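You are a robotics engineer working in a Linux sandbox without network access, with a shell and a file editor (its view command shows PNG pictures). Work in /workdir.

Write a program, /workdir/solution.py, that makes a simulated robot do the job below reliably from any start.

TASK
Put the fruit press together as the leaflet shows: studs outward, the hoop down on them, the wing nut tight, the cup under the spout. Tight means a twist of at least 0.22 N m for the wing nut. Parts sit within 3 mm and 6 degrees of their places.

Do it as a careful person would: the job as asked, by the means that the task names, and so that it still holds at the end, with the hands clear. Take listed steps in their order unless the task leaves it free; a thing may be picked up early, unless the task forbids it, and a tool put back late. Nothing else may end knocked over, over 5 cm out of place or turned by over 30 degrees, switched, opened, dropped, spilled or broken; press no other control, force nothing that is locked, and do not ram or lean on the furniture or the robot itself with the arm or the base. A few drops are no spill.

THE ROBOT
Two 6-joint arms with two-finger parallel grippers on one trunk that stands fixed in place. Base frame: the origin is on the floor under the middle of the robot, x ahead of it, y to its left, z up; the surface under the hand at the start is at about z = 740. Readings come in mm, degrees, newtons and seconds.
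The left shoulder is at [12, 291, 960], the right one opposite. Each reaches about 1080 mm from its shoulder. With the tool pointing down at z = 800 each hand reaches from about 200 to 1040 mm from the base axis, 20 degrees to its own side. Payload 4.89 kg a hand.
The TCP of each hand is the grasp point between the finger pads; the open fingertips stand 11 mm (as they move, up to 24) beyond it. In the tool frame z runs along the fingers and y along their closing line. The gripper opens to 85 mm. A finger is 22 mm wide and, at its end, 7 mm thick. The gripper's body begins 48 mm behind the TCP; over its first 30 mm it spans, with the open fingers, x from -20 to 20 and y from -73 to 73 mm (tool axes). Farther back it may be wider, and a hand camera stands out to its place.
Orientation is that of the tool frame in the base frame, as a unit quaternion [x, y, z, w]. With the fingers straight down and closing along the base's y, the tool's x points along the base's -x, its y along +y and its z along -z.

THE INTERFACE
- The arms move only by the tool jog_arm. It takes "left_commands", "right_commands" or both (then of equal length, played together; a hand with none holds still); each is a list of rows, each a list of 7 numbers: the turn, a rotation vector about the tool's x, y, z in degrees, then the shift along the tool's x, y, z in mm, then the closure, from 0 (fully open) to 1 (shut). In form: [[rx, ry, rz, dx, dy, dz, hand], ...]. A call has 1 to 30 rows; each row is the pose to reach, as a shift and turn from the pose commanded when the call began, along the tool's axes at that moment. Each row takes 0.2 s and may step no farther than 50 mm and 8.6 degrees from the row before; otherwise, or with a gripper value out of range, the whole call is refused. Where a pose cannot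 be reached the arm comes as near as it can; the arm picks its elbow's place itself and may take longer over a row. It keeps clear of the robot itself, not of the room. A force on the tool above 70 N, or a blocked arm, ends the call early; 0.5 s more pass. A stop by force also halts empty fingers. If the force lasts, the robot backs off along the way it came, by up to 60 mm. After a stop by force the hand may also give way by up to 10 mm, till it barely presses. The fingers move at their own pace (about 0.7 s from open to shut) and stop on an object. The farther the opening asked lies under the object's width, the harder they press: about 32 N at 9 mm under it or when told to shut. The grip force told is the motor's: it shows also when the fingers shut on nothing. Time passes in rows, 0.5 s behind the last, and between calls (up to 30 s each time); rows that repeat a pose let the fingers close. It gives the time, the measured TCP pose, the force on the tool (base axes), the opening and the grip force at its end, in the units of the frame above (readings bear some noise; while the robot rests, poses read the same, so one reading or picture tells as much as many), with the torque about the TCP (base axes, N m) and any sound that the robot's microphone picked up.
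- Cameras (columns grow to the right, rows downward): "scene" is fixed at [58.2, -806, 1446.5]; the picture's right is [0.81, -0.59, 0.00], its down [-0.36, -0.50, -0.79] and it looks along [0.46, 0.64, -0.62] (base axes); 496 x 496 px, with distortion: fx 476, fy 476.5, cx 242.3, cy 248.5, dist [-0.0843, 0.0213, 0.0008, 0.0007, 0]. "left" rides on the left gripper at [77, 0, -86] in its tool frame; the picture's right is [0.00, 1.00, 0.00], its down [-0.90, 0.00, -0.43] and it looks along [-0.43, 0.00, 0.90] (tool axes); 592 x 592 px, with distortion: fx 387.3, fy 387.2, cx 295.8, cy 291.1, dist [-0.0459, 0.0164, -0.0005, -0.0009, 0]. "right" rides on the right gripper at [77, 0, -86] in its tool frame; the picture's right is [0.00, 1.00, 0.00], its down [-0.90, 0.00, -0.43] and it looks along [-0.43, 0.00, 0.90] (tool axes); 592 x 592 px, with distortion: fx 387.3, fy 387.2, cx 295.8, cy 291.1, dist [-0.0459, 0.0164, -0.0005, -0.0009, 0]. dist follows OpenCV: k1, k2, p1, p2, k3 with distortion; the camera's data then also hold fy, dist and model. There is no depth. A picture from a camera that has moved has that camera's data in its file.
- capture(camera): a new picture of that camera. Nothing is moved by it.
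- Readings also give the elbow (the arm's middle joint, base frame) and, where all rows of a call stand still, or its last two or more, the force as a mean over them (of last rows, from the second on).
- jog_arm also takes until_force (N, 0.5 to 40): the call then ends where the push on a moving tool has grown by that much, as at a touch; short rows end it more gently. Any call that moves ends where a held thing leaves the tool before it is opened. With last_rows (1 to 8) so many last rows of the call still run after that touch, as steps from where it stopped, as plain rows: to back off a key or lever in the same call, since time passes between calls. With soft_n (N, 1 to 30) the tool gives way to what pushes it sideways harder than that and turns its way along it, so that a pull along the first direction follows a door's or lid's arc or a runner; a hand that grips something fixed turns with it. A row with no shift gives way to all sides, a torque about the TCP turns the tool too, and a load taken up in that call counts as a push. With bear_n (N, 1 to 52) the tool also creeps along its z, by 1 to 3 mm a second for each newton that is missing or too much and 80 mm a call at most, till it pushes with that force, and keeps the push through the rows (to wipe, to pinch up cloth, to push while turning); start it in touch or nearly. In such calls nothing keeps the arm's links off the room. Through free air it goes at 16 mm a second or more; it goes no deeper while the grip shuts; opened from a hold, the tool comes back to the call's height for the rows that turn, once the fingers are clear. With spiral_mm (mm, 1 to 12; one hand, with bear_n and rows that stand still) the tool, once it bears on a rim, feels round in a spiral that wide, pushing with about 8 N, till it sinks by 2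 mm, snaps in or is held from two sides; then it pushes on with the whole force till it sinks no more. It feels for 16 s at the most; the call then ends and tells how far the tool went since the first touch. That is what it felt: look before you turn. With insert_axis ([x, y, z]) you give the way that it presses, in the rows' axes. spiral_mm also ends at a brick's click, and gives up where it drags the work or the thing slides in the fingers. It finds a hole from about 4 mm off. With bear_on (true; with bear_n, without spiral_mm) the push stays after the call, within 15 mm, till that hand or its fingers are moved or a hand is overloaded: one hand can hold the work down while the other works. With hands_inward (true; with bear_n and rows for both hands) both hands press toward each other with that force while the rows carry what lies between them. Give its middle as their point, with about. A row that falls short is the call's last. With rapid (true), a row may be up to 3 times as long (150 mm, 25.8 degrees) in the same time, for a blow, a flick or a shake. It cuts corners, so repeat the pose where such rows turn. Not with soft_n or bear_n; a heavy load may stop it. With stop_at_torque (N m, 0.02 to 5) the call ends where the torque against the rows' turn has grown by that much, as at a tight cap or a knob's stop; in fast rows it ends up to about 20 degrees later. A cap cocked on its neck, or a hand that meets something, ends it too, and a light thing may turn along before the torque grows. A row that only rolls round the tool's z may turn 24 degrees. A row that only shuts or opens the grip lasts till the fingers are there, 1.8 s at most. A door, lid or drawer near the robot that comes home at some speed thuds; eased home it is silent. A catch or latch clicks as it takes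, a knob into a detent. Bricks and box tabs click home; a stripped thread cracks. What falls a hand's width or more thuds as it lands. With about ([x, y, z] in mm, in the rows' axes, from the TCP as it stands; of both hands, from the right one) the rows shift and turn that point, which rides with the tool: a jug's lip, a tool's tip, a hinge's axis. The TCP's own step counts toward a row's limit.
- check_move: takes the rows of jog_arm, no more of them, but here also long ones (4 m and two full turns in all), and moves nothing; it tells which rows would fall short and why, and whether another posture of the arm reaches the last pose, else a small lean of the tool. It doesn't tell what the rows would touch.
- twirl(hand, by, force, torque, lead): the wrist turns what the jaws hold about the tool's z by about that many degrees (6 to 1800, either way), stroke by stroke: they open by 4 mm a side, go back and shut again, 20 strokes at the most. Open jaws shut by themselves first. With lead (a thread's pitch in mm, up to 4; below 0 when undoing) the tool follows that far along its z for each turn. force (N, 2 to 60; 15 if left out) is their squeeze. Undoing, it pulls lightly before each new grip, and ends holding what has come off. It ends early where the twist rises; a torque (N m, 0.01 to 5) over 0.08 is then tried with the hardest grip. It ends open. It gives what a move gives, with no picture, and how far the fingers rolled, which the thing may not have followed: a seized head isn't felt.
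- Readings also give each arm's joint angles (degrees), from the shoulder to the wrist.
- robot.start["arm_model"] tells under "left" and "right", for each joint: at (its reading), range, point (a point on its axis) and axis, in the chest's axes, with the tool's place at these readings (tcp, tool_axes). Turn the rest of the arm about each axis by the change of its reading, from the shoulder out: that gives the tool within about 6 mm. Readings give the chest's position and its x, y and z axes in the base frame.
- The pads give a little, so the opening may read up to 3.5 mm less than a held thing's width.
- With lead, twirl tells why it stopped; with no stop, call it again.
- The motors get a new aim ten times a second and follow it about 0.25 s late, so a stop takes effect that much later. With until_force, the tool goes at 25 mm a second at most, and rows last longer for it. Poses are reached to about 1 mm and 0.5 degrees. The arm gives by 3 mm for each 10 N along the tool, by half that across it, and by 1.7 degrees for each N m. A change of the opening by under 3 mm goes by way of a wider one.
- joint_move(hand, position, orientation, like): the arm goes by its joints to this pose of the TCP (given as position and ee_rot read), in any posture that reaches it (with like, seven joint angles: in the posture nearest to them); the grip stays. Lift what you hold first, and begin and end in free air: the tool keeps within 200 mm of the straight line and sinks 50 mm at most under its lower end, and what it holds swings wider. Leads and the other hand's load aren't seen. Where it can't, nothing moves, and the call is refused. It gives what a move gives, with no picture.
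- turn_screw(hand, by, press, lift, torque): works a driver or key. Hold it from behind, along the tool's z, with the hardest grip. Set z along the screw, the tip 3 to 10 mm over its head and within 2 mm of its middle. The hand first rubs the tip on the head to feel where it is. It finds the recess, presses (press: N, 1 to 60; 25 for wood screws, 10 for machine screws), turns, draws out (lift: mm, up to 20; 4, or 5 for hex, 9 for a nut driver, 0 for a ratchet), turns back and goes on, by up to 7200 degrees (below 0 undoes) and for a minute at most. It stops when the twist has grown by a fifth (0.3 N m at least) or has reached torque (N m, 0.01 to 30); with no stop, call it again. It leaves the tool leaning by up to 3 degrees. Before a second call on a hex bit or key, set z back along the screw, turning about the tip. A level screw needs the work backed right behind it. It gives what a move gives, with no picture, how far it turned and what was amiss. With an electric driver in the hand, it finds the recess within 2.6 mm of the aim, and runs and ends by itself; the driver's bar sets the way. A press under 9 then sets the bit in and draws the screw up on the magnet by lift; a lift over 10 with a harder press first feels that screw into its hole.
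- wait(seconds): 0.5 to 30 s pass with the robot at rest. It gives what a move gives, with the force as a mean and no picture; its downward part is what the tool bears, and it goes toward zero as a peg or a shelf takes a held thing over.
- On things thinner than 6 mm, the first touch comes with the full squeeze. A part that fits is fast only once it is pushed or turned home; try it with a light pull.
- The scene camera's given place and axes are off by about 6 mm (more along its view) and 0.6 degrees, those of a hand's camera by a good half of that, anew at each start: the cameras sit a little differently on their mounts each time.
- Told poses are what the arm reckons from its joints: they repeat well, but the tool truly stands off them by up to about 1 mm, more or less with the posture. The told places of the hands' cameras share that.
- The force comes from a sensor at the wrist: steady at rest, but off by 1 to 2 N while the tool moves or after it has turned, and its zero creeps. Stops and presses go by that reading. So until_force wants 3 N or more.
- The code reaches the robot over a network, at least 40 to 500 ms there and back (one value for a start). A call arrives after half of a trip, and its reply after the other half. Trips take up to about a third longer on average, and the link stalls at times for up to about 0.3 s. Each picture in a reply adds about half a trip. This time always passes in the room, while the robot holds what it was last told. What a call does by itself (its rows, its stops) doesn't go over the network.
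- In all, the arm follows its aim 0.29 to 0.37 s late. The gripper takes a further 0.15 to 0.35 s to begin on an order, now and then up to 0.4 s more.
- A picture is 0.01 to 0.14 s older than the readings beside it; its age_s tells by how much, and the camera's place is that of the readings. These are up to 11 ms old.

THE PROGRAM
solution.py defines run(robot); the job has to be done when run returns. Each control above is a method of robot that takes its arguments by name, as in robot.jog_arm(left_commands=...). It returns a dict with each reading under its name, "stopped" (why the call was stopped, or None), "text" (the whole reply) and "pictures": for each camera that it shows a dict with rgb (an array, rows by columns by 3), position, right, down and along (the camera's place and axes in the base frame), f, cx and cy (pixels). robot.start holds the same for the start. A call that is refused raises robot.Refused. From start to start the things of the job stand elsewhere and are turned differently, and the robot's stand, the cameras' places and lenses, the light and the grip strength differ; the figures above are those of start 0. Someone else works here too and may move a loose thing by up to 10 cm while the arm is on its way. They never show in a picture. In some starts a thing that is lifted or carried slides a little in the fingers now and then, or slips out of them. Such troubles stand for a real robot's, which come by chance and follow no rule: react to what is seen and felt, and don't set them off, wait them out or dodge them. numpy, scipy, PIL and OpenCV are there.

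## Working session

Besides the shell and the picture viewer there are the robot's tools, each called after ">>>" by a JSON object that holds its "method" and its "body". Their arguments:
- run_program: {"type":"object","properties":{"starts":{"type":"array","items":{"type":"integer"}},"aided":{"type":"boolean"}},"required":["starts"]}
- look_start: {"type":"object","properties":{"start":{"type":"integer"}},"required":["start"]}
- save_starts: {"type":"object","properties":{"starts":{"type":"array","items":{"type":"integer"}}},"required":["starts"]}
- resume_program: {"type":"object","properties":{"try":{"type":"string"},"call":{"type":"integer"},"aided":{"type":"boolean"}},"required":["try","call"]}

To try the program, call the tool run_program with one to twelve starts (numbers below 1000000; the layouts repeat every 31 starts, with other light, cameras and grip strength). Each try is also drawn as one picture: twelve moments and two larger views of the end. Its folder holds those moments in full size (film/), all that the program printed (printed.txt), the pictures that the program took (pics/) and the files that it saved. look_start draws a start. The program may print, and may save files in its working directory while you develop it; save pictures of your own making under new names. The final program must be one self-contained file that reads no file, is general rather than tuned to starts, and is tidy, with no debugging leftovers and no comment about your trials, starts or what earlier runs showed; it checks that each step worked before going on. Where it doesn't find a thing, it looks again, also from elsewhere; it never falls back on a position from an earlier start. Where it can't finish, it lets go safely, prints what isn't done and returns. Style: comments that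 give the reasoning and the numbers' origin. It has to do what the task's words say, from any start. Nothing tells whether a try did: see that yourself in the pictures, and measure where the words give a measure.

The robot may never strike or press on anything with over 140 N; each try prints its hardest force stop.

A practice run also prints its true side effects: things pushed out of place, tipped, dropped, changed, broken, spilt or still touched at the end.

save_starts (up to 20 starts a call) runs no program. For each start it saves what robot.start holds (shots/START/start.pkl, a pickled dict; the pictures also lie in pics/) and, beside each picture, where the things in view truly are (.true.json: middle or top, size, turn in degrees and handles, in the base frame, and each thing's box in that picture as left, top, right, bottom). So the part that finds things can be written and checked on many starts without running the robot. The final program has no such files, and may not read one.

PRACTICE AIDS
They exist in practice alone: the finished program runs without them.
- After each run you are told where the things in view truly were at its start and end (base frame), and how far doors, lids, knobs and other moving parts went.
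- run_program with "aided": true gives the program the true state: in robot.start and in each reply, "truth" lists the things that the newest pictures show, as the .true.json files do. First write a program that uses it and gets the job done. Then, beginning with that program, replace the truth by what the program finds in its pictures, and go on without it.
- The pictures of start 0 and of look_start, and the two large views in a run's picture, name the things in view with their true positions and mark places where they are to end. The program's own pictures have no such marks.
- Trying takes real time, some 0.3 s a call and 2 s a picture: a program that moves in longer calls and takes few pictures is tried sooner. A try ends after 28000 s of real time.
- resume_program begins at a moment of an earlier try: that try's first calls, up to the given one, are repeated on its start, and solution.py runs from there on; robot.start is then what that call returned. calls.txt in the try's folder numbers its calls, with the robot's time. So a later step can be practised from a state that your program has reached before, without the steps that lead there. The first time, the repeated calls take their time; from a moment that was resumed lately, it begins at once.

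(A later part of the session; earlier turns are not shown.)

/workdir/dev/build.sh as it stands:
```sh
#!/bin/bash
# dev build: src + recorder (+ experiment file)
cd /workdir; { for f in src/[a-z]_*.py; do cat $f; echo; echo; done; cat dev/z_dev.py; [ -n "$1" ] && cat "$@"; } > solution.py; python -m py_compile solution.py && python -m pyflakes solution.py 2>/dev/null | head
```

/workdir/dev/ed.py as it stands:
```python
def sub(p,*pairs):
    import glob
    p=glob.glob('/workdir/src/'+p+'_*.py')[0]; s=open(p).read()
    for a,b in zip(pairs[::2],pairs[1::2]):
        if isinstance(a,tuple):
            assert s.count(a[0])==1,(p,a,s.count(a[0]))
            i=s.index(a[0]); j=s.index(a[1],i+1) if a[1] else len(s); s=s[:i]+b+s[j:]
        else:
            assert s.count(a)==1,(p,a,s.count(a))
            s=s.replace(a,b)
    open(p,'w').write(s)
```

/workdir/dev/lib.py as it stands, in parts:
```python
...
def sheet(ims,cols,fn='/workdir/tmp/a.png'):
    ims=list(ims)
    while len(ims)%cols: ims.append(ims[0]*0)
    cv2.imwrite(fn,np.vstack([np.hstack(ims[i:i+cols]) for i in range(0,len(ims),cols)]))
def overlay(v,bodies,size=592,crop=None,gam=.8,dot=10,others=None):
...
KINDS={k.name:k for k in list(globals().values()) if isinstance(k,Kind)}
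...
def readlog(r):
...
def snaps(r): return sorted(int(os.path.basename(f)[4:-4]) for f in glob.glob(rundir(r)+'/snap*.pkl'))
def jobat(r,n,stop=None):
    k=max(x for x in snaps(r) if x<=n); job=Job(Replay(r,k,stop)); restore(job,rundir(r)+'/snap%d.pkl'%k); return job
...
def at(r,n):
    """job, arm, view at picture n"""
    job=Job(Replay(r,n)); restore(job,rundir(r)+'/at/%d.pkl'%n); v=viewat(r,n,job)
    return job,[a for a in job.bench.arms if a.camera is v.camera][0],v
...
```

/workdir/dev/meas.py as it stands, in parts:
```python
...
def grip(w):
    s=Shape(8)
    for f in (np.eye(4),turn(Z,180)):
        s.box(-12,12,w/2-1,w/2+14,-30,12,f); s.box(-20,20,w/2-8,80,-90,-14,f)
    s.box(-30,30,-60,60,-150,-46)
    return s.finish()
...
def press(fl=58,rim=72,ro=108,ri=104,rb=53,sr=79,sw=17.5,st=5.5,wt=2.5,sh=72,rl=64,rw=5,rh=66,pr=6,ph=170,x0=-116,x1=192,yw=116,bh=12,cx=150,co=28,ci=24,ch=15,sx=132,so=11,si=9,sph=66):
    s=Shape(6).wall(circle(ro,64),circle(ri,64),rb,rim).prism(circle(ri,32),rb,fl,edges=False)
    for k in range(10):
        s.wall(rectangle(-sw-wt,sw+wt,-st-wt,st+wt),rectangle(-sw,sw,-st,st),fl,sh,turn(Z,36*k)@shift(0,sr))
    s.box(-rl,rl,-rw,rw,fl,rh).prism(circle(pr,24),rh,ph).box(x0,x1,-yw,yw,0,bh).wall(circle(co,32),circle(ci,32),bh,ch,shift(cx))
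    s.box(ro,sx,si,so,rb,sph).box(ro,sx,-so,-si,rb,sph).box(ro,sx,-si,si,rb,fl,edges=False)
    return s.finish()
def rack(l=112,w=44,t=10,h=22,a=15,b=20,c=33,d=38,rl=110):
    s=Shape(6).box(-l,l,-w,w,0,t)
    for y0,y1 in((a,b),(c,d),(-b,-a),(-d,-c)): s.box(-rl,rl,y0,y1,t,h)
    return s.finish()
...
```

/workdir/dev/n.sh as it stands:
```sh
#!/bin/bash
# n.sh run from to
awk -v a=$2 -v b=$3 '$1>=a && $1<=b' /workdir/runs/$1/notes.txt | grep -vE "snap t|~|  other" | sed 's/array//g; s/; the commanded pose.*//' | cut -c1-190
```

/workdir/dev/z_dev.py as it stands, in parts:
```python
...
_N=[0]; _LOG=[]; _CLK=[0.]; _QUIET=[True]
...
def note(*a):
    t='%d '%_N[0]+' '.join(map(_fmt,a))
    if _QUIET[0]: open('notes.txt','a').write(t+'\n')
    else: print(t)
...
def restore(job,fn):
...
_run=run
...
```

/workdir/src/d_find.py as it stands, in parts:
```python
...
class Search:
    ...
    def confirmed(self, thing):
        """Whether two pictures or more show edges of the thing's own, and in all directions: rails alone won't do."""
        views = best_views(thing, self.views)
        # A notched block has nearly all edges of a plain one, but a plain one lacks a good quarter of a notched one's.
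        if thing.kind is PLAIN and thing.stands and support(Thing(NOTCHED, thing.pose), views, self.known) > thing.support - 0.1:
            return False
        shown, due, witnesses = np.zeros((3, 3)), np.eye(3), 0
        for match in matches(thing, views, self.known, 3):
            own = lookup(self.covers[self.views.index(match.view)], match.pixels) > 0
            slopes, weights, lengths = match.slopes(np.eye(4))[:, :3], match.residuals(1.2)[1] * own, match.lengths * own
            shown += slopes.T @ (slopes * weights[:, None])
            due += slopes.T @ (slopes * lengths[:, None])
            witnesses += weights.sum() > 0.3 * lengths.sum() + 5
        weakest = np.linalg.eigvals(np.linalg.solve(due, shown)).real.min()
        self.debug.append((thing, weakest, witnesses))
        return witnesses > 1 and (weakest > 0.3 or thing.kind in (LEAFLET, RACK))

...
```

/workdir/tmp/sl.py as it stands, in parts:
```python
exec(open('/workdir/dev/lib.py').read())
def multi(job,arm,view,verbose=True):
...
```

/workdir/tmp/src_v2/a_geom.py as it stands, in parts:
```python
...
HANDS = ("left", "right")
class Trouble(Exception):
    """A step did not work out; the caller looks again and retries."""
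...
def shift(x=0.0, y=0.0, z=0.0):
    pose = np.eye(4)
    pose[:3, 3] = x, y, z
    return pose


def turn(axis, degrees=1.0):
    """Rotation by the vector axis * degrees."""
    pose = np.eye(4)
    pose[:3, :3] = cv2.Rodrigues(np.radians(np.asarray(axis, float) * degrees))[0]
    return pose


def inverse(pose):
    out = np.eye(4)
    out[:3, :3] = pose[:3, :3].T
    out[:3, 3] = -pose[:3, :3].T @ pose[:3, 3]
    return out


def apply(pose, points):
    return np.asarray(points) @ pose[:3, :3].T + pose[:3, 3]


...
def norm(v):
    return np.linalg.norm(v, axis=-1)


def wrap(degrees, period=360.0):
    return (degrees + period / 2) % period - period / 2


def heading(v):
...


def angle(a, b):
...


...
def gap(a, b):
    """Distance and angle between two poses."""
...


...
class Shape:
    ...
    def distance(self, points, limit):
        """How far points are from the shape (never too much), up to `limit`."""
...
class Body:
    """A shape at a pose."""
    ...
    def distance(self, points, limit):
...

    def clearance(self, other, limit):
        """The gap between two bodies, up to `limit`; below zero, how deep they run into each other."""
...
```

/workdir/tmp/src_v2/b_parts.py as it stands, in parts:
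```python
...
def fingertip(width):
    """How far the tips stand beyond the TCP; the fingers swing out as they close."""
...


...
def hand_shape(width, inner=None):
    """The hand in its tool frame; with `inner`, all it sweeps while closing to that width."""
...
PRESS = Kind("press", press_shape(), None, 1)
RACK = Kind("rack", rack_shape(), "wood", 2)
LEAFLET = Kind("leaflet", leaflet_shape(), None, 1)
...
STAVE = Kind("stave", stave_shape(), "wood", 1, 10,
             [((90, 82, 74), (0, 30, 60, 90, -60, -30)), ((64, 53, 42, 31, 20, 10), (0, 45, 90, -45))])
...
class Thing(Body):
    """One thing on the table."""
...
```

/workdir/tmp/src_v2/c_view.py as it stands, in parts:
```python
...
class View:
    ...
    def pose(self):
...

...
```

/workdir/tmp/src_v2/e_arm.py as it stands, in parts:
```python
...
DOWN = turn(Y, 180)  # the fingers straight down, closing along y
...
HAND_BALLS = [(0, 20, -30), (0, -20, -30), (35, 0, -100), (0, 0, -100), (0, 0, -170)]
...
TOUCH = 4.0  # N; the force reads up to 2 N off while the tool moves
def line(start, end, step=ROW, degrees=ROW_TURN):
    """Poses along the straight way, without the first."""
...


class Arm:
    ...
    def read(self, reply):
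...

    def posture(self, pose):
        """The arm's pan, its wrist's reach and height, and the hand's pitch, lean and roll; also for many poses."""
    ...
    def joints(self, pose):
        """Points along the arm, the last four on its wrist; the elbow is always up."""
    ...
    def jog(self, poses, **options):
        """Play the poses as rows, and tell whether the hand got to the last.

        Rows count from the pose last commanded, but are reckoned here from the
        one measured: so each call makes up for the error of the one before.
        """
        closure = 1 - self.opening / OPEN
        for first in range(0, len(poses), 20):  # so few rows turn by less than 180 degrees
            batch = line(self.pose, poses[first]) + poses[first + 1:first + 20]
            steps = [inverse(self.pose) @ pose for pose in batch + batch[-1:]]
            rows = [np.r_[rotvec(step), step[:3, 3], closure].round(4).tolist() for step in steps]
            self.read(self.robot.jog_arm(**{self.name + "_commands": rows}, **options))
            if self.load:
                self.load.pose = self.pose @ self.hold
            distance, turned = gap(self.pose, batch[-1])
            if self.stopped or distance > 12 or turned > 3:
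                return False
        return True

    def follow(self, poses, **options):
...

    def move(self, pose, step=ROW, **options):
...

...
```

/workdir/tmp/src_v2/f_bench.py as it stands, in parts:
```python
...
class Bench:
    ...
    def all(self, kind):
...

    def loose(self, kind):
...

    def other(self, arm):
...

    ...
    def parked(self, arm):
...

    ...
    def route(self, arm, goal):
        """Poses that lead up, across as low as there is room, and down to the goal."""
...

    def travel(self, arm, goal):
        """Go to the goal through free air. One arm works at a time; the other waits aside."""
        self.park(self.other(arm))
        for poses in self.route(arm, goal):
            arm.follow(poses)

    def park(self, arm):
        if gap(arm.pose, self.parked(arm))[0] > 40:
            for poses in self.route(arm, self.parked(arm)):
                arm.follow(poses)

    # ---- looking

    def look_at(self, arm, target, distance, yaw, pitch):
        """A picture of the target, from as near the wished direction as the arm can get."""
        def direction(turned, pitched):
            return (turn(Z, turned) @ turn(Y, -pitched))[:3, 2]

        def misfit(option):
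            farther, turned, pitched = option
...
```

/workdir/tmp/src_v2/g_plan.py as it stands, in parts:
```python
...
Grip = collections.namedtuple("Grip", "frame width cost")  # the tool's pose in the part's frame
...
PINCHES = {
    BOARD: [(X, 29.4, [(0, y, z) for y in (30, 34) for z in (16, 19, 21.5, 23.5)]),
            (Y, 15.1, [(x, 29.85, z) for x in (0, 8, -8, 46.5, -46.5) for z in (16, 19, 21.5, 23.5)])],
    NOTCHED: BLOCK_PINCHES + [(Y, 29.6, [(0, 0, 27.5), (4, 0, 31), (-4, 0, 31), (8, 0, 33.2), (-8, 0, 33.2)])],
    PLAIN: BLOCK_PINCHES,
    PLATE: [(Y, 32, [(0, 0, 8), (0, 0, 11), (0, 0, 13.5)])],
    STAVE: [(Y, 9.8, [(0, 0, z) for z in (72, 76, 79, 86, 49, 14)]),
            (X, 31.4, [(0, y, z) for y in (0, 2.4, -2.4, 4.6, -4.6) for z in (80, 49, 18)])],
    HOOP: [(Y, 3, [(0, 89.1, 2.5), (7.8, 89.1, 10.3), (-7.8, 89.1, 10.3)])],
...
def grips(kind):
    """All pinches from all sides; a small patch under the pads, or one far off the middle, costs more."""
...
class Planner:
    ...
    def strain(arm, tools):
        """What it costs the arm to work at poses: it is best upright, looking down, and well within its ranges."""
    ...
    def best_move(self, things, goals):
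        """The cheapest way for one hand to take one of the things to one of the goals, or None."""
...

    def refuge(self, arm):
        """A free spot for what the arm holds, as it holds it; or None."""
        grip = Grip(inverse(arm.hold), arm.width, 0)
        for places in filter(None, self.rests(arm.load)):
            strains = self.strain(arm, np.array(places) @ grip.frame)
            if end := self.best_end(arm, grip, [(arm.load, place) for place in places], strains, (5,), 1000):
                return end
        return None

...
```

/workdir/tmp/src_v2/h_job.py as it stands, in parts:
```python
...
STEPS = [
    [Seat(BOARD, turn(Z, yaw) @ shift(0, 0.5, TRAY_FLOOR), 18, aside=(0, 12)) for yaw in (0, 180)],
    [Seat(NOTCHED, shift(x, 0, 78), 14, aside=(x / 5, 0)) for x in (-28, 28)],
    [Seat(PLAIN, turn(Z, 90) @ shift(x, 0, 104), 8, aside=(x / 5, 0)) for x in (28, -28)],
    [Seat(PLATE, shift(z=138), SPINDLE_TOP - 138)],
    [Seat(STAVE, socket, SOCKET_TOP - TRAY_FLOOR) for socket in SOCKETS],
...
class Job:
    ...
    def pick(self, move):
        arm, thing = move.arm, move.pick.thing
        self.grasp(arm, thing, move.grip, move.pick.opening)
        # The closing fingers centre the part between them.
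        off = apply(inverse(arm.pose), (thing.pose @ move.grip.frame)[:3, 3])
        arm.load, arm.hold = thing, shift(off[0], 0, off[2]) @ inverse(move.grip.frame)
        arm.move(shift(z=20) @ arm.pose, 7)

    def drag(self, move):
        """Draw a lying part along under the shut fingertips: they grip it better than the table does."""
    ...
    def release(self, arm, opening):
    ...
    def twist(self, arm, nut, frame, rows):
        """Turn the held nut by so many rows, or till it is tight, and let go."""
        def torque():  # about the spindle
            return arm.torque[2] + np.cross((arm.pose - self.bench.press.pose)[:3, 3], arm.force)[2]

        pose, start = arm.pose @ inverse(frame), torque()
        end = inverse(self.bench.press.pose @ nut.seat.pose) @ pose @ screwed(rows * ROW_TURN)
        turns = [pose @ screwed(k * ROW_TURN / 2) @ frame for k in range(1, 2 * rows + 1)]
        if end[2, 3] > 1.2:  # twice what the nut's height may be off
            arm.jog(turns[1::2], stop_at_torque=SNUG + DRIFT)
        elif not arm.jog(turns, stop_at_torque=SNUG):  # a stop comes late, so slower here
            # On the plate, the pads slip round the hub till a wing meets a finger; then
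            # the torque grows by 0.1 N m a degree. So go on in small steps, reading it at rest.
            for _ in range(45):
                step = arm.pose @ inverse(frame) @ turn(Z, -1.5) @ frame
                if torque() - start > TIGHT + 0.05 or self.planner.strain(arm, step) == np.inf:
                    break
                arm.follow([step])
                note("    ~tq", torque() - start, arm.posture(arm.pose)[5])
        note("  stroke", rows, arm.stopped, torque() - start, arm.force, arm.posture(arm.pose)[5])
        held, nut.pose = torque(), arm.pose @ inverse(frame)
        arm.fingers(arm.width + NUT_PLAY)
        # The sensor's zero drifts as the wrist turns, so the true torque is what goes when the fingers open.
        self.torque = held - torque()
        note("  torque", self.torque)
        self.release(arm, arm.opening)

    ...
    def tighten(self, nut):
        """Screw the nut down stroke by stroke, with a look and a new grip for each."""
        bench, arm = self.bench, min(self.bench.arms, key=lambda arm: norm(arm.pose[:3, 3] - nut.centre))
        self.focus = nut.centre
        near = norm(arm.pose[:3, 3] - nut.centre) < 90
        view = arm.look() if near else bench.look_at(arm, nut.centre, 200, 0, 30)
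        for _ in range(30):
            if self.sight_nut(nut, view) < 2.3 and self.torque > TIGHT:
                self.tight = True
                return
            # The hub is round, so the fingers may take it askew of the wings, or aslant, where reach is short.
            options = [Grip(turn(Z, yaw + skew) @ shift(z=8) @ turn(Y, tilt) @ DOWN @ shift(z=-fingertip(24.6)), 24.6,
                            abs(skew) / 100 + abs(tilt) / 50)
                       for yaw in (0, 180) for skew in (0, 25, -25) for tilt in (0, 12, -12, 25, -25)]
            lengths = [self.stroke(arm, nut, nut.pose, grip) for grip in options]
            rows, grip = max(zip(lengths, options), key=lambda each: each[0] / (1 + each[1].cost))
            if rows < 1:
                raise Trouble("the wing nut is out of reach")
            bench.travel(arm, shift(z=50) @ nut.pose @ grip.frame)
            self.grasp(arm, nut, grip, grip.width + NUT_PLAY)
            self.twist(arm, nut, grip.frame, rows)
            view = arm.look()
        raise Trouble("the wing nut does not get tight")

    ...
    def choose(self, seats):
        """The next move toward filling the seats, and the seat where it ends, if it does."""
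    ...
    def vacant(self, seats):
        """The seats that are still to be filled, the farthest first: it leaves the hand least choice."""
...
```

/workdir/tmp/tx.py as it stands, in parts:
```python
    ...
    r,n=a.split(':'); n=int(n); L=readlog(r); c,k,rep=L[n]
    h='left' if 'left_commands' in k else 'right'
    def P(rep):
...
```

View /workdir/runs/022_start132/film.png

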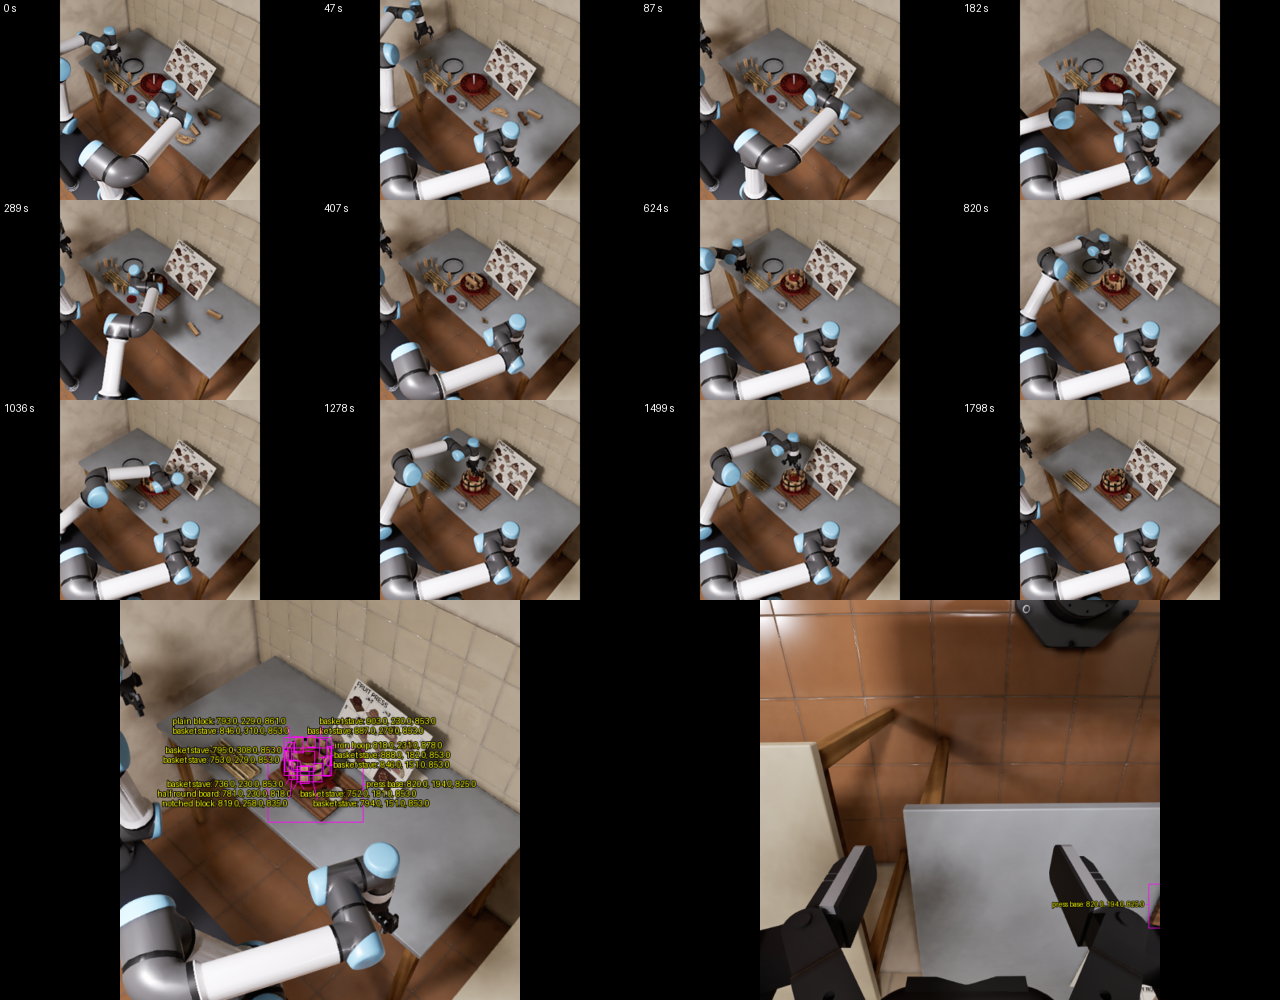

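```bash
cd /workdir; echo 130; dev/n.sh 022_start130 540 625 | grep -v press | head -40; grep -E "^5[5-7][0-9] .*~tq" runs/022_start130/notes.txt | tail -4; echo 125; dev/n.sh 022_start125 305 460 | grep -vE "press|sits|width|peck"
```

```text
130
540   stroke 16 stopped in row 14 (right hand): the torque grew by the amount asked
541   torque 12.80
545   nut 8.80 [-0.2 0 8.7] 0.63
551   width 23.30 24.60
552   stroke 9 stopped in row 10 (right hand): the torque grew by the amount asked
553   torque -0.10
557   nut 8.26 [-0.1 0 8.6] 0.66
563   width 23.30 24.60
564   stroke 16 stopped in row 14 (right hand): the torque grew by the amount asked
565   torque 13.49
569   nut 7.81 [-0.2 0 8] 0.64
575   width 23.30 24.60
576   stroke 9 stopped in row 10 (right hand): the torque grew by the amount asked
577   torque -11.25
581   nut 8.38 [-0.1 0 7.8] 0.68
581 TROUBLE the wing nut is out of reach
592   nut 7.85 [-0.1 -0.1 7.7] 0.69
597   width 23.30 24.60
598   stroke 2 None -5.36 [1.7 2.4 0.3] -35.59
599   torque -37.39
603   nut 7.89 [-0.1 0 7.5] 0.67
608   width 23.30 24.60
609   stroke 1 None 4.30 [0 0.5 0.6] -40.13
610   torque -14.42
614   nut 7.23 [-0.1 -0.1 7.4] 0.67
614 TROUBLE the wing nut is out of reach
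622   nut 7.42 [-0.1 -0.1 7.6] 0.69
622 TROUBLE the wing nut is out of reach
125
312 pick left stave 9.80 tilt 0 [0.8 0.8] 0.76 5.57
318 STOPPED stopped in row 16 (left hand): the held thing left the tool
318 TROUBLE the left arm stopped short: stopped in row 16 (left hand): the held thing left the tool
324 gone rack [608.6 262.1 752.8] 0.01
324 gone stave [536.9 238.3 789] 0.21
324 gather [] missing [('rack', 1), ('stave', 2)]
326 pick left stave 9.80 tilt 0 [-0.4 -0.1] 0.77 6.06
329 TROUBLE the left arm stopped short: stopped in row 9 (left hand): the force on the tool changed by as much as was asked
338 gone stave [599.7 104.6 789] 0.19
338 gather [('stave', ([586.,  51., 748.]), ([0.1, 1. , 0. ]), 0.67)] missing [('rack', 1), ('stave', 2)]
344 gather [] missing [('rack', 1), ('stave', 2)]
344 studied [585.9 51.3 748.6] [0 10 0.1] 0.76 8.57
347 pick left stave 31.40 tilt 44 [0.3 0.2] 0.82 4.99
356   load [0.5 -0.1 0.5 0.3 -1.1 0.1] 0.70 0.70 
371   load [-0.2 0.3 0 0.1 -0.6 0.1] 0.68 0.68 
394   load [-0.4 -0.3 0 -0.1 -0.2 0.1] 0.69 0.69 
417 no move stave
455 gather [] missing [('rack', 1), ('stave', 2)]
455 no move stave
```

```bash
cd /workdir; cat > tmp/t.py <<'E'
exec(open('/workdir/dev/lib.py').read())
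for s in sys.argv[1:]:
    r='022_start'+s; L=readlog(r); job=jobat(r,snaps(r)[-1]); P=job.bench.press.pose; print(s,P[:2,3])
    for n,(name,kw,rep) in enumerate(L):
        if 'stop_at_torque' in kw:
            h='left' if 'left_commands' in kw else 'right'; a=job.bench.arms[HANDS.index(h)]
            def tq(k):
                a.read(L[k][2]); return a.torque[2]+np.cross((a.pose-P)[:3,3],a.force)[2]/1000
            t0=tq(n-1); p0=a.posture(a.pose); tilt=angle(a.pose[:3,2],-Z); t1=tq(n); p1=a.posture(a.pose); T=a.torque; F=a.force
            k=n+1
            while len(L[k][1].get(h+'_commands',[]))>1: k+=1
            print(n,h,'rows',len(kw[h+'_commands']),kw['stop_at_torque'],(rep['stopped'] or '')[11:17],'tilt %.0f roll %.0f>%.0f'%(tilt,p0[5],p1[5]),'dT %.2f'%(t1-t0),T,F.round(),'steps',k-n-1,'rel %.2f'%(tq(k-1)-tq(k)))
E
python tmp/t.py 130 | cut -c1-150; python tmp/t.py 132 151 152 153 148 | grep -E " 0.12 |^1[0-9][0-9] " | cut -c1-150
```

```text
130 [912.2  -65.66]
516 right rows 12 0.37  tilt 15 roll 47>-46 dT 0.25 [ 0.62 -0.66  0.26] [-0. -3.  6.] steps 0 rel 0.04
528 right rows 6 0.37  tilt 25 roll -20>-64 dT 0.33 [ 0.45 -0.05  0.27] [ 1. -1.  3.] steps 0 rel 0.01
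540 right rows 17 0.37 row 14 tilt 25 roll 80>-35 dT 0.43 [ 0.84 -0.55  0.39] [-6. -7.  5.] steps 0 rel -0.01
552 right rows 10 0.37 row 10 tilt 25 roll 15>-62 dT 0.41 [ 0.63 -0.44  0.37] [-4. -5.  4.] steps 0 rel -0.01
564 right rows 17 0.37 row 14 tilt 25 roll 82>-33 dT 0.50 [ 0.9  -0.52  0.4 ] [-6. -8.  6.] steps 0 rel -0.02
576 right rows 10 0.37 row 10 tilt 25 roll 16>-61 dT 0.46 [ 0.61 -0.45  0.32] [-4. -2.  4.] steps 0 rel 0.02
598 left rows 4 0.37  tilt 25 roll -19>-36 dT 0.02 [-0.07 -0.01  0.04] [2. 2. 0.] steps 0 rel -0.04
609 left rows 2 0.37  tilt 25 roll -32>-40 dT 0.10 [-0.04 -0.14  0.09] [0. 0. 1.] steps 0 rel 0.02
132 [822.38 233.36]
619 left rows 21 0.12 row 10 tilt 0 roll 167>134 dT -0.15 [ 0.14  0.15 -0.1 ] [ 2. -1.  0.] steps 0 rel -0.09
151 [751.74 199.28]
493 left rows 21 0.37  tilt 12 roll 170>9 dT -0.10 [-0.18  0.12 -0.09] [ 3.  4. -1.] steps 2 rel 0.03
534 left rows 21 0.12  tilt 0 roll 168>88 dT -0.05 [ 0.05  0.03 -0.04] [0. 0. 0.] steps 4 rel -0.03
535 left rows 21 0.12  tilt 0 roll 88>8 dT 0.02 [ 0.14  0.   -0.02] [ 6.  2. -0.] steps 3 rel -0.03
536 left rows 21 0.12  tilt 0 roll 8>-72 dT -0.02 [-0.03  0.17 -0.04] [ 9. -0. -0.] steps 2 rel -0.03
537 left rows 21 0.12  tilt 1 roll -72>-153 dT 0.05 [0.01 0.13 0.01] [ 7. -2.  1.] steps 1 rel -0.03
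538 left rows 5 0.12  tilt 0 roll -153>-168 dT -0.03 [ 0.08 -0.25 -0.02] [ 5. -2.  1.] steps 0 rel -0.03
550 left rows 21 0.12 row 20 tilt 0 roll 34>-43 dT -0.19 [-0.04  0.1  -0.19] [ 2.  1. -1.] steps 45 rel 0.30
607 left rows 21 0.12 row 2  tilt 0 roll 97>96 dT -0.34 [ 0.03  0.14 -0.33] [ 0. -0.  1.] steps 2 rel 0.09
152 [788.37 -26.14]
500 right rows 22 0.37  tilt 0 roll 9>-151 dT 0.12 [-0.93 -0.55  0.15] [-5.  8.  1.] steps 1 rel 0.04
513 right rows 21 0.37  tilt 0 roll 35>-124 dT 0.12 [-0.89 -0.46  0.1 ] [-2.  6.  2.] steps 1 rel 0.04
582 right rows 21 0.12  tilt 0 roll 37>-43 dT 0.07 [-0.48 -0.3   0.09] [-2.  3.  1.] steps 2 rel -0.01
583 right rows 21 0.12  tilt 0 roll -43>-123 dT -0.05 [-0.39 -0.11  0.04] [-1.  3.  1.] steps 1 rel -0.01
584 right rows 11 0.12  tilt 0 roll -123>-164 dT -0.02 [0.09 0.09 0.02] [-0.  0.  0.] steps 0 rel -0.01
596 right rows 21 0.12  tilt 0 roll 16>-64 dT 0.13 [-0.4  -0.37  0.09] [-2.  3.  0.] steps 2 rel 0.01
597 right rows 21 0.12  tilt 0 roll -64>-144 dT -0.02 [-0.34 -0.11  0.07] [-1.  3.  1.] steps 1 rel 0.01
598 right rows 7 0.12  tilt 0 roll -144>-168 dT -0.05 [0.12 0.11 0.02] [0. 1. 0.] steps 0 rel 0.01
611 right rows 21 0.12 row 17 tilt 0 roll 168>104 dT -0.02 [-0.01 -0.04 -0.06] [0. 1. 1.] steps 8 rel 0.13
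153 [720.4   25.31]
571 left rows 21 0.12  tilt 0 roll 36>-43 dT 0.02 [-0.59  0.93  0.05] [4. 6. 2.] steps 2 rel 0.04
572 left rows 21 0.12  tilt 1 roll -43>-124 dT -0.01 [-0.41  0.62  0.04] [2. 6. 2.] steps 1 rel 0.04
573 left rows 11 0.12  tilt 0 roll -124>-163 dT -0.00 [-0.08  0.02  0.04] [ 0. -0. -0.] steps 0 rel 0.04
585 left rows 21 0.12 row 13 tilt 0 roll 17>-32 dT -0.05 [-0.31  0.48 -0.07] [3. 2. 2.] steps 0 rel -0.08
597 left rows 21 0.12 row 3  tilt 0 roll 148>143 dT -0.06 [ 0.07  0.   -0.09] [ 1. -0. -0.] steps 1 rel 0.12
609 left rows 21 0.12 row 3  tilt 0 roll 142>140 dT -0.09 [-0.01 -0.06 -0.09] [-1.  0.  1.] steps 45 rel 0.15
148 [720.97 228.9 ]
```

```bash
cd /workdir; cat > tmp/t.py <<'E'
exec(open('/workdir/dev/lib.py').read())
r='022_start125'; L=readlog(r); print([n for n in range(305,345) if L[n][0]=='capture'])
ims=[]
for n in (312,320,322,324,326,338):
    job,arm,v=at(r,n); ims.append(overlay(v,[t for t in job.bench.things if not t.seat and t.kind not in (PRESS,LEAFLET)],500,dot=8))
sheet(ims,3)
for n in range(313,320): print(n,L[n][2]['left_position'],L[n][2]['left_width'],len(L[n][1]['left_commands']))
E
python tmp/t.py
```

```text
[309, 312, 320, 322, 324, 326, 334, 336, 338, 340, 342, 344]
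313 [610.5, 305.6, 905.0] 30.4 1
314 [610.7, 307.1, 877.7] 30.4 3
315 [610.5, 306.7, 849.5] 30.4 8
316 [610.5, 306.6, 849.6] 9.9 1
317 [610.6, 306.2, 869.4] 9.9 4
318 [691.4, 99.7, 1031.2] 0.0 16
319 [609.3, 251.2, 1004.2] 84.9 15
```

View /workdir/tmp/a.png

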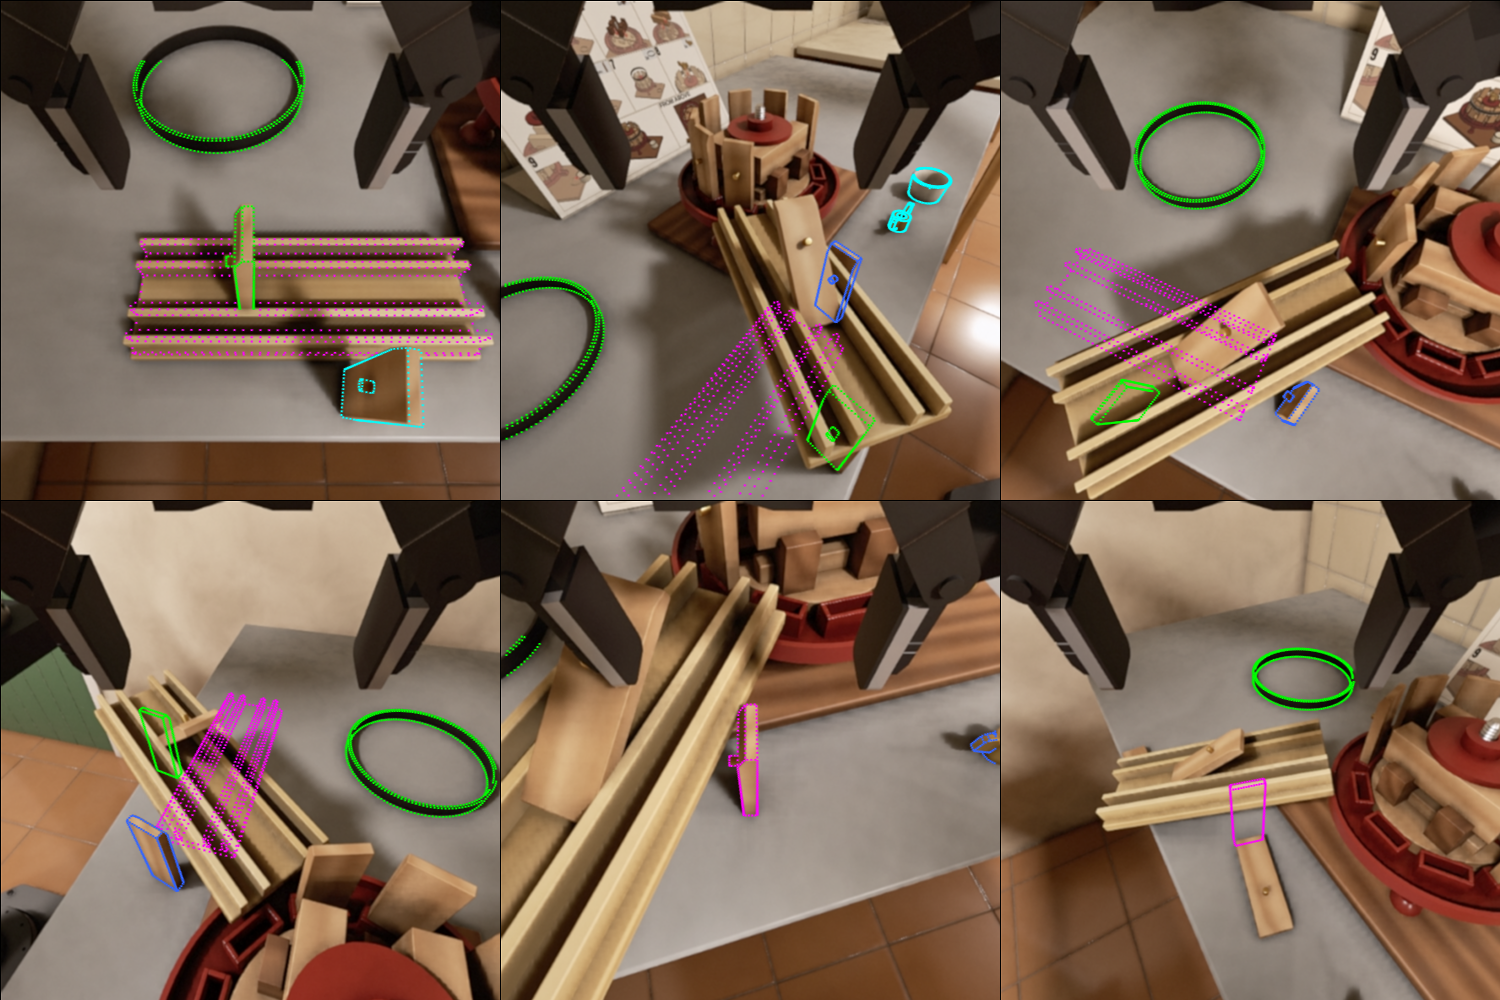

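```bash
cd /workdir; cat > tmp/t.py <<'E'
exec(open('/workdir/dev/lib.py').read())
import json
L=readlog('022_start125')
for n in range(315,319): print(n,L[n][2]['left_wrist_force'],L[n][2]['left_wrist_torque'])
names=collections.Counter()
for s in range(31):
    T={}
    for f in glob.glob(f'shots/{s}/**/*.true.json',recursive=True):
        d=json.load(open(f)); d=d if isinstance(d,list) else d.get('things',d)
        for t in d:
            T[(t['name'],tuple(t.get('middle',t.get('top'))))]=t
    for k in T: names[k[0]]+=1
    print(s,sum(k[0]=='basket stave' for k in T),[(k[1],t.get('turn_deg',t.get('turn')),t['size']) for k,t in T.items() if k[0]=='basket stave' and abs(k[1][2]-789)>1.5 and k[1][2]>753])
print(names)
E
python tmp/t.py | sed 's/\.0//g'
```

```text
315 [-0.1, -0.3, -0.1] [03, -02, 0]
316 [-0.3, 0, 0] [01, -02, -01]
317 [-0.5, 0.2, -2.6] [03, -07, -01]
318 [2.1, -2.6, -0.8] [0.43, 0.37, -05]Traceback (most recent call last):
  File "/workdir/tmp/t.py", line 11, in <module>
    T[(t['name'],tuple(t.get('middle',t.get('top'))))]=t
                 ~~~~~^^^^^^^^^^^^^^^^^^^^^^^^^^^^^^
TypeError: 'NoneType' object is not iterable
```

```bash
cd /workdir; f=$(find shots/1 -name '*.true.json' | head -1); head -c 500 $f | tr -d ' \n'
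```

```text
{"time_s":0.0,"things":[{"name":"pressbase","centre":[765.0,-31.0,825.0],"size":[308.0,232.0,170.0],"yaw":-91.0,"tilt":0,"foot_top_z":[740.0,910.0],"box":[183,180,290,268]},{"name":"basketstave","centre":[530.0,322.0,789.0],"size":[32.0,16.0,98.0],"yaw":127.0,"tilt":0,"foot_top_z":[740.0,838.0],"box":[122,174,135,201]},{"name":"basketstave","centre":[716.0,400.0,789.0],"size":[32.0,16.0,98.0],"yaw":106.0,"tilt":0,"foot_top_z":[740.
```

```bash
cd /workdir; cat > tmp/t.py <<'E'
import json,glob,collections
names=collections.Counter()
for s in range(31):
    T={}
    for f in glob.glob(f'shots/{s}/**/*.true.json',recursive=True):
        for t in json.load(open(f))['things']: T[(t['name'],tuple(t['centre']))]=t
    for k in T: names[k[0]]+=1
    print(s,sum(k[0]=='basket stave' for k in T),[(*map(int,k[1]),int(t['yaw']),t['tilt']) for k,t in T.items() if k[0]=='basket stave' and abs(k[1][2]-789)>1.5 and k[1][2]>750])
print(names)
E
python tmp/t.py; python - <<'E'
exec(open('/workdir/dev/lib.py').read())
for s in (0,1,2,3,6,7,8,10,12,13,16,19,24,26,27,28):
    W=[Thing(KINDS[n],p) for n,p in pickle.load(open(f'/workdir/tmp/world{s}.pkl','rb'))['things']]; R=[t for t in W if t.kind is RACK][0]
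    print(s,R.pose[:2,3].round(),round(heading(R.pose[:,0])),[(apply(inverse(R.pose),t.pose[:3,3]).round(1).tolist(),round(wrap(heading((inverse(R.pose)@t.pose)[:,0]),180))) for t in W if t.kind is STAVE and t.pose[2,2]>.9 and t.pose[2,3]>745])
E
```

```text
0 10 [(412, 271, 799, 82, 0)]
1 10 [(610, 310, 800, -180, 0), (615, 366, 799, 122, 0), (635, 165, 799, -90, 0)]
2 10 []
3 10 [(611, 371, 799, 78, 0)]
4 10 []
5 10 [(488, 205, 799, -89, 0)]
6 10 [(756, 95, 799, -107, 0)]
7 10 [(736, 442, 752, 83, 103)]
8 10 []
9 9 [(397, 297, 799, -89, 0)]
10 10 [(521, 327, 756, 91, 75)]
11 10 []
12 10 [(369, 632, 799, 59, 0)]
13 10 []
14 10 []
15 9 []
16 10 [(712, 476, 799, -110, 0)]
17 10 []
18 10 []
19 10 [(558, 364, 766, 0, 90)]
20 10 [(354, 427, 799, -83, 0), (385, 265, 799, -90, 0)]
21 10 []
22 10 []
23 10 [(601, 152, 799, -76, 0)]
24 10 [(631, 656, 756, 105, 90), (558, 517, 799, -140, 0)]
25 10 []
26 10 [(315, 166, 752, 5, 78)]
27 10 []
28 10 [(752, 375, 752, 122, 90), (733, 384, 756, 126, 90), (612, 297, 799, 109, 0)]
29 10 []
30 10 [(612, 353, 799, -81, 0)]
Counter({'basket stave': 308, 'half round board': 61, 'notched block': 34, 'press base': 31, 'iron hoop': 31, 'plain block': 31})
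0 [412. 265.] 90 [([7.0, 3.3, 10.0], -8)]
1 [613. 265.] 90 [([99.3, 0.4, 10.0], 33), ([-99.7, -25.7, 10.0], 0), ([42.2, 2.8, 10.0], -90)]
2 [413. 265.] 90 []
3 [617. 264.] 90 [([106.8, 9.4, 10.0], -12)]
6 [768. 216.] 90 [([-121.0, 9.3, 10.0], -17)]
7 [612. 465.] 90 []
8 [664. 514.] 90 []
10 [410. 364.] 90 []
12 [362. 514.] 90 [([119.0, -3.6, 10.0], -31)]
13 [562. 415.] 90 []
16 [713. 465.] 90 [([10.2, -2.4, 10.0], -20)]
19 [563. 465.] 90 []
24 [561. 514.] 90 [([0.2, 2.5, 10.0], -50)]
26 [312. 365.] 90 []
27 [561. 464.] 90 []
28 [611. 264.] 90 [([31.1, 3.0, 10.0], 19)]
```

```bash
cd /workdir; python - <<'E'
exec(open('dev/ed.py').read())
sub('h',"arm.force)[2]\n","arm.force)[2] / 1000\n",
"key=lambda arm: norm(arm.pose[:3, 3] - nut.centre))","key=lambda arm: norm(arm.base - nut.centre))",
("            # The hub is round, so","            lengths ="),'''            # Where reach is short, the fingers take the round hub aslant, and askew of
            # the wings; if even so the wings are in the way, they take the wings' tips.
            options = [Grip(turn(Z, yaw + skew) @ shift(z=height) @ turn(Y, tilt) @ DOWN @ shift(z=-fingertip(width)), width,
                            cost + abs(tilt) / 50) for yaw in (0, 180) for tilt in (0, 12, -12, 25, -25)
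                       for skew, width, height, cost in ((0, 24.6, 8, 0), (25, 24.6, 8, 0.25), (-25, 24.6, 8, 0.25), (90, 57.4, 13, 4))]
''')
E
cat > tmp/t.py <<'E'
exec(open('/workdir/dev/lib.py').read())
job=jobat('022_start143',458); b=job.bench; P=job.planner; t=b.loose(STAVE)[0]; R=b.all(RACK)[0]
print(inverse(R.pose)@t.pose)
for axis,w,tips in [(Y,9.8,[(x,0,z) for z in (6,12,49,86,92) for x in (0,7,-7)]),(X,31.4,[(0,y,z) for z in (6,12,86,92) for y in (0,3,-3)])]:
  for tip in tips:
    PINCHES[STAVE]=[(axis,w,[tip])]; grips.cache_clear()
    if not grips(STAVE): continue
    m=P.best_move([t],[t.pose])
    if m: print(w,tip,round(m.cost),m.arm.name,(m.pick.pose@m.grip.frame)[:3,2],m.pick.opening,m.grip.cost)
E
python tmp/t.py
```

```text
[[  -0.     -0.      1.   -149.23]
 [   0.77   -0.64    0.      6.84]
 [   0.64    0.77    0.01   23.96]
 [   0.      0.      0.      1.  ]]
9.8 (0, 0, 6) 48 left [ 0.77  0.   -0.64] 30 7.464228965616064
9.8 (7, 0, 6) 51 left [ 0.77  0.   -0.64] 30 10.054567171652446
9.8 (-7, 0, 6) 50 left [ 0.77  0.   -0.64] 30 6.82135957280682
9.8 (0, 0, 12) 69 left [ 0.74  0.26 -0.61] 30 6.719617534751707
9.8 (7, 0, 12) 65 left [ 0.67  0.5  -0.55] 30 8.70499779151844
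9.8 (-7, 0, 12) 73 left [ 0.74  0.26 -0.61] 19 6.132017455634106
31.4 (0, 0, 6) 82 left [-0.64  0.   -0.77] 51 14.85907760582157
31.4 (0, 3, 6) 93 left [-0.64  0.   -0.77] 51 26.309357366142148
31.4 (0, -3, 6) 79 left [-0.64  0.   -0.77] 40 9.75595222033168
31.4 (0, 0, 12) 77 left [-0.64  0.   -0.77] 51 14.104902544305574
31.4 (0, 3, 12) 88 left [-0.64  0.   -0.77] 51 25.543147847138112
31.4 (0, -3, 12) 75 left [-0.64  0.   -0.77] 40 8.923845382796353
```

```bash
cd /workdir; python - <<'E'
exec(open('dev/ed.py').read())
sub('g',"(72, 76, 79, 86, 49, 14)","(72, 76, 79, 86, 92, 49, 14, 6)","for z in (80, 49, 18)","for z in (80, 90, 49, 18, 8)",
"    def refuge(self, arm):",'''    def hold_down(self, helper, rack):
        """The way for shut fingers into the rack's middle channel, close beside what the other hand holds there."""
        arm, options = self.bench.other(helper), []
        middle = apply(inverse(rack.pose), arm.load.centre)[0]
        for offset, yaw, tilt, roll in itertools.product((40, -40, 60, -60, 85, -85), range(0, 360, 30), (30, 45, 55), (0, 90, 180, 270)):
            tool = (rack.pose @ shift(middle + offset, 0, 15) @ turn(Z, yaw) @ turn(X, tilt) @ turn(Z, roll) @ DOWN
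                    @ shift(z=-fingertip(0)))
            way = np.array([shift(z=25) @ tool @ shift(z=-70), shift(z=25) @ tool, tool])
            if abs(middle + offset) < 105:
                options.append((self.strain(helper, way).max() + abs(offset) / 5 + abs(wrap(yaw - 90, 180)) / 6, way))
        for cost, way in sorted(options, key=lambda each: each[0]):
            poses = [*way, *(shift(z=z) @ way[0] for z in (60, 120, 180))]
            if cost < np.inf and all(self.bench.clearance(helper, pose, [Body(hand_shape(0), pose)], [rack], 6, arm.pose) > 5 for pose in poses):
                return way
        return None

    def refuge(self, arm):''')
sub('f',("    def travel(self, arm, goal):","    # ---- looking"),'''    def go(self, arm, goal):
        for poses in self.route(arm, goal):
            arm.follow(poses)

    def park(self, arm):
        if gap(arm.pose, self.parked(arm))[0] > 40:
            self.go(arm, self.parked(arm))

    def travel(self, arm, goal):
        """Go to the goal through free air, while the other arm waits aside."""
        self.park(self.other(arm))
        self.go(arm, goal)

''')
sub('h',"        arm.move(shift(z=20) @ arm.pose, 7)\n\n",'''        for rack in self.bench.all(RACK):
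            if thing.clearance(rack, 2) < 1 and self.wedged(arm):
                return self.pull_free(arm, rack)
        arm.move(shift(z=20) @ arm.pose, 7)

    def wedged(self, arm):
        """Whether the rack, which weighs 2.4 N, comes along when the part is lifted a little."""
        start, force = arm.pose, arm.force[2]
        arm.move(shift(z=2.5) @ start, 1)
        weight = force - arm.force[2]
        note("  weight", weight)
        arm.move(start, 1)
        return weight > 0.9

    def pull_free(self, arm, rack):
        """Pull the part out while the other hand holds the rack down."""
        helper, free = self.bench.other(arm), False
        way = self.planner.hold_down(helper, rack)
        if way is not None:
            helper.opening = 0
            self.bench.go(helper, way[0])
            helper.move(way[1], 10)
            if not helper.jog(line(helper.pose, shift(z=-10) @ way[2], 2), until_force=TOUCH):
                helper.move(shift(z=-6) @ helper.pose, 2)  # about 35 N in all
                note("  pinned", helper.force, helper.pose[:3, 3] - way[2][:3, 3])
                for k in range(7):
                    free = arm.jog(line(arm.pose, shift(z=4) @ arm.pose, 2), until_force=30) and arm.gripping
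                    note("  pull", arm.force, arm.pose[:3, 3], arm.stopped, self.robot.last[helper.name + "_wrist_force"])
            for pose in way[1::-1]:
                helper.move(pose, 10)
        if not free:
            self.release(arm, arm.width + 10)
            raise Trouble("a part is stuck in the rack")

''')
E
ls dev; cat dev/x5.py | head -20; ls runs/022_start125/snap3*; ls runs/022_start130/snap[56]*; ls runs/022_start143/snap4*
```

```text
arm0.py
basic.py
build.sh
c_view_old.py
e1.py
e2.py
e3.py
e4.py
e5.py
ed.py
fl.py
last.sh
lib.py
meas.py
mont.py
n.sh
par.sh
rp.py
x1.py
x2.py
x3.py
x4.py
x5.py
x6.py
z_dev.py
def experiment(robot):
    job=Job(robot); b=job.bench
    restore(job,'/workdir/runs/019_start111/'+sorted(_os.listdir('/workdir/runs/019_start111'),key=lambda f:(not f.startswith('snap'),len(f),f))[0]); snapshot(job)
    a=b.arms[1]; P=b.press.pose; cup=b.all(CUP)[0]
    def side(t,yaw,pitch,d):
        p=viewpoint(t,d,yaw,pitch)
        for arm in b.arms[::-1]:
            if arm.slack(p)>3 and b.roomy(arm,p):
                b.travel(arm,p); arm.look(); note('view',t,yaw,pitch); return
    for yaw,pitch,d in ((0,20,260),(180,62,230),(0,62,230),(0,75,230),(180,75,230),(90,70,230),(45,70,230),(-90,70,230),(-45,70,230),(135,70,230)):
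        side(apply(P,[135,0,50]),yaw,pitch,d)
    for yaw,pitch,d in ((0,15,200),(0,65,200),(60,60,200),(-60,60,200),(120,60,200),(-120,60,200)):
        side(cup.centre,yaw,pitch,d)
runs/022_start125/snap309.pkl
runs/022_start125/snap324.pkl
runs/022_start125/snap338.pkl
runs/022_start125/snap344.pkl
runs/022_start130/snap500.pkl
runs/022_start130/snap520.pkl
runs/022_start130/snap590.pkl
runs/022_start130/snap620.pkl
runs/022_start130/snap628.pkl
runs/022_start130/snap636.pkl
runs/022_start130/snap64.pkl
runs/022_start130/snap644.pkl
runs/022_start130/snap652.pkl
runs/022_start143/snap404.pkl
runs/022_start143/snap422.pkl
runs/022_start143/snap439.pkl
runs/022_start143/snap44.pkl
runs/022_start143/snap458.pkl
runs/022_start143/snap495.pkl
```

```bash
cd /workdir; cat > dev/xr.py <<'E'
class _Enough(BaseException): pass
def experiment(robot):
    """resume: /workdir/tmp/resume.txt has lines 'run call limit'; the one whose clock matches is used"""
    best=[]
    for l in open('/workdir/tmp/resume.txt'):
        r,n,lim=l.split(); f=open(f'/workdir/runs/{r}/log.pkl','rb'); k=-1
        while k<int(n):
            e=_pk.load(f); k+=not isinstance(e[2],str)
        best.append((abs(e[2]['clock']-robot.start['clock']),r,n,int(lim)))
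    _,r,n,lim=min(best); job=Job(robot); restore(job,f'/workdir/runs/{r}/snap{n}.pkl'); job.bench.explore=lambda:None; job.bench.surveys=1
    adv=job.advance
    def advance(seats):
        if _N[0]>lim: raise Trouble('enough')
        return adv(seats)
    job.advance=advance; rec=job.recover; job.recover=lambda:_N[0]>lim or rec()
    globals()['Job']=lambda robot:job
    _run(robot)
E
printf "022_start125 309 90\n022_start130 590 400\n022_start143 458 70\n" > tmp/resume.txt; dev/build.sh dev/xr.py
cat > tmp/t.py <<'E'
exec(open('/workdir/dev/lib.py').read())
job=jobat('022_start125',309); b=job.bench; P=job.planner; R=b.all(RACK)[0]
m,seat=job.choose(job.vacant(STEPS[4])); a=m.arm; a.pose=m.pick.pose@m.grip.frame; a.load=m.pick.thing
t0=time.time(); w=P.hold_down(b.other(a),R); print(a.pose[:3,3],w[2],time.time()-t0); print([len(x) for x in b.route(b.other(a),w[0])])
E
python tmp/t.py
```

```text
Traceback (most recent call last):
  File "/workdir/tmp/t.py", line 4, in <module>
    t0=time.time(); w=P.hold_down(b.other(a),R); print(a.pose[:3,3],w[2],time.time()-t0); print([len(x) for x in b.route(b.other(a),w[0])])
                                                                    ~^^^
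TypeError: 'NoneType' object is not subscriptable
```

```bash
cd /workdir; cat > tmp/t.py <<'E'
exec(open('/workdir/dev/lib.py').read())
job=jobat('022_start125',309); b=job.bench; P=job.planner; R=b.all(RACK)[0]
m,seat=job.choose(job.vacant(STEPS[4])); a=m.arm; a.pose=m.pick.pose@m.grip.frame; a.load=m.pick.thing; h=b.other(a); print(a.pose, a.joints(a.pose)[-6:])
J=np.vstack([a.joints(a.pose),apply(a.pose,HAND_BALLS)]); res=[]
for offset, yaw, tilt, roll in itertools.product((40, -40, 60, -60, -85), range(0, 360, 30), (30, 45, 55), (0, 90, 180, 270)):
    tool = (R.pose @ shift(42 + offset, 0, 15) @ turn(Z, yaw) @ turn(X, tilt) @ turn(Z, roll) @ DOWN @ shift(z=-fingertip(0)))
    s=P.strain(h,tool); H=Body(hand_shape(0),tool)
    if s<np.inf: res.append((offset,yaw,tilt,roll,s,norm(h.joints(tool)[:,None]-J).min()-136,H.distance(J,200).min()-68,H.clearance(Body(hand_shape(10),a.pose),60),min(H.clearance(t,60) for t in b.things if t is not R),b.clearance(h,tool,[H],[R],30,a.pose)))
res=np.array(res); print(len(res)); print(res[np.argsort(-res[:,-1])[:12]].round())
E
python tmp/t.py
```

```text
[[ -1.    -0.01   0.   609.65]
 [ -0.01   1.    -0.   307.07]
 [ -0.    -0.    -1.   850.15]
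 [  0.     0.     0.     1.  ]] [[ 388.56  432.69 1197.64]
 [ 446.57  434.92 1144.89]
 [ 504.59  437.14 1092.15]
 [ 507.15  370.19 1092.15]
 [ 509.72  303.24 1092.15]
 [ 609.65  307.07 1092.15]]
318
[[-85. 240.  45.  90.  20. 118.  -0.  36.  -2.  -2.]
 [-85. 240.  45. 180.  16. 118.  -6.  24.  -2.  -6.]
 [-85. 240.  45.   0.  16. 118.  -6.  24.  -7.  -7.]
 [-85. 240.  55. 270.  24. 141.  10.  33.  -8.  -8.]
 [-85. 240.  55.  90.  26. 141.  11.  50.  -8.  -8.]
 [-60. 240.  55.   0.  21. 118. -10.  24.  -3. -10.]
 [-60. 240.  55. 180.  21. 118. -10.  24.  -9. -10.]
 [-85. 240.  55.   0.  21. 141.   5.  40. -11. -11.]
 [-60. 240.  55. 270.  26. 118.  -8.   9. -13. -13.]
 [-60. 240.  55.  90.  26. 118.  -6.  30. -13. -13.]
 [-85. 210.  55.   0.  21. 114. -13.  27.   3. -13.]
 [-85. 210.  55. 180.  21. 114. -13.  27.  -7. -13.]]
```

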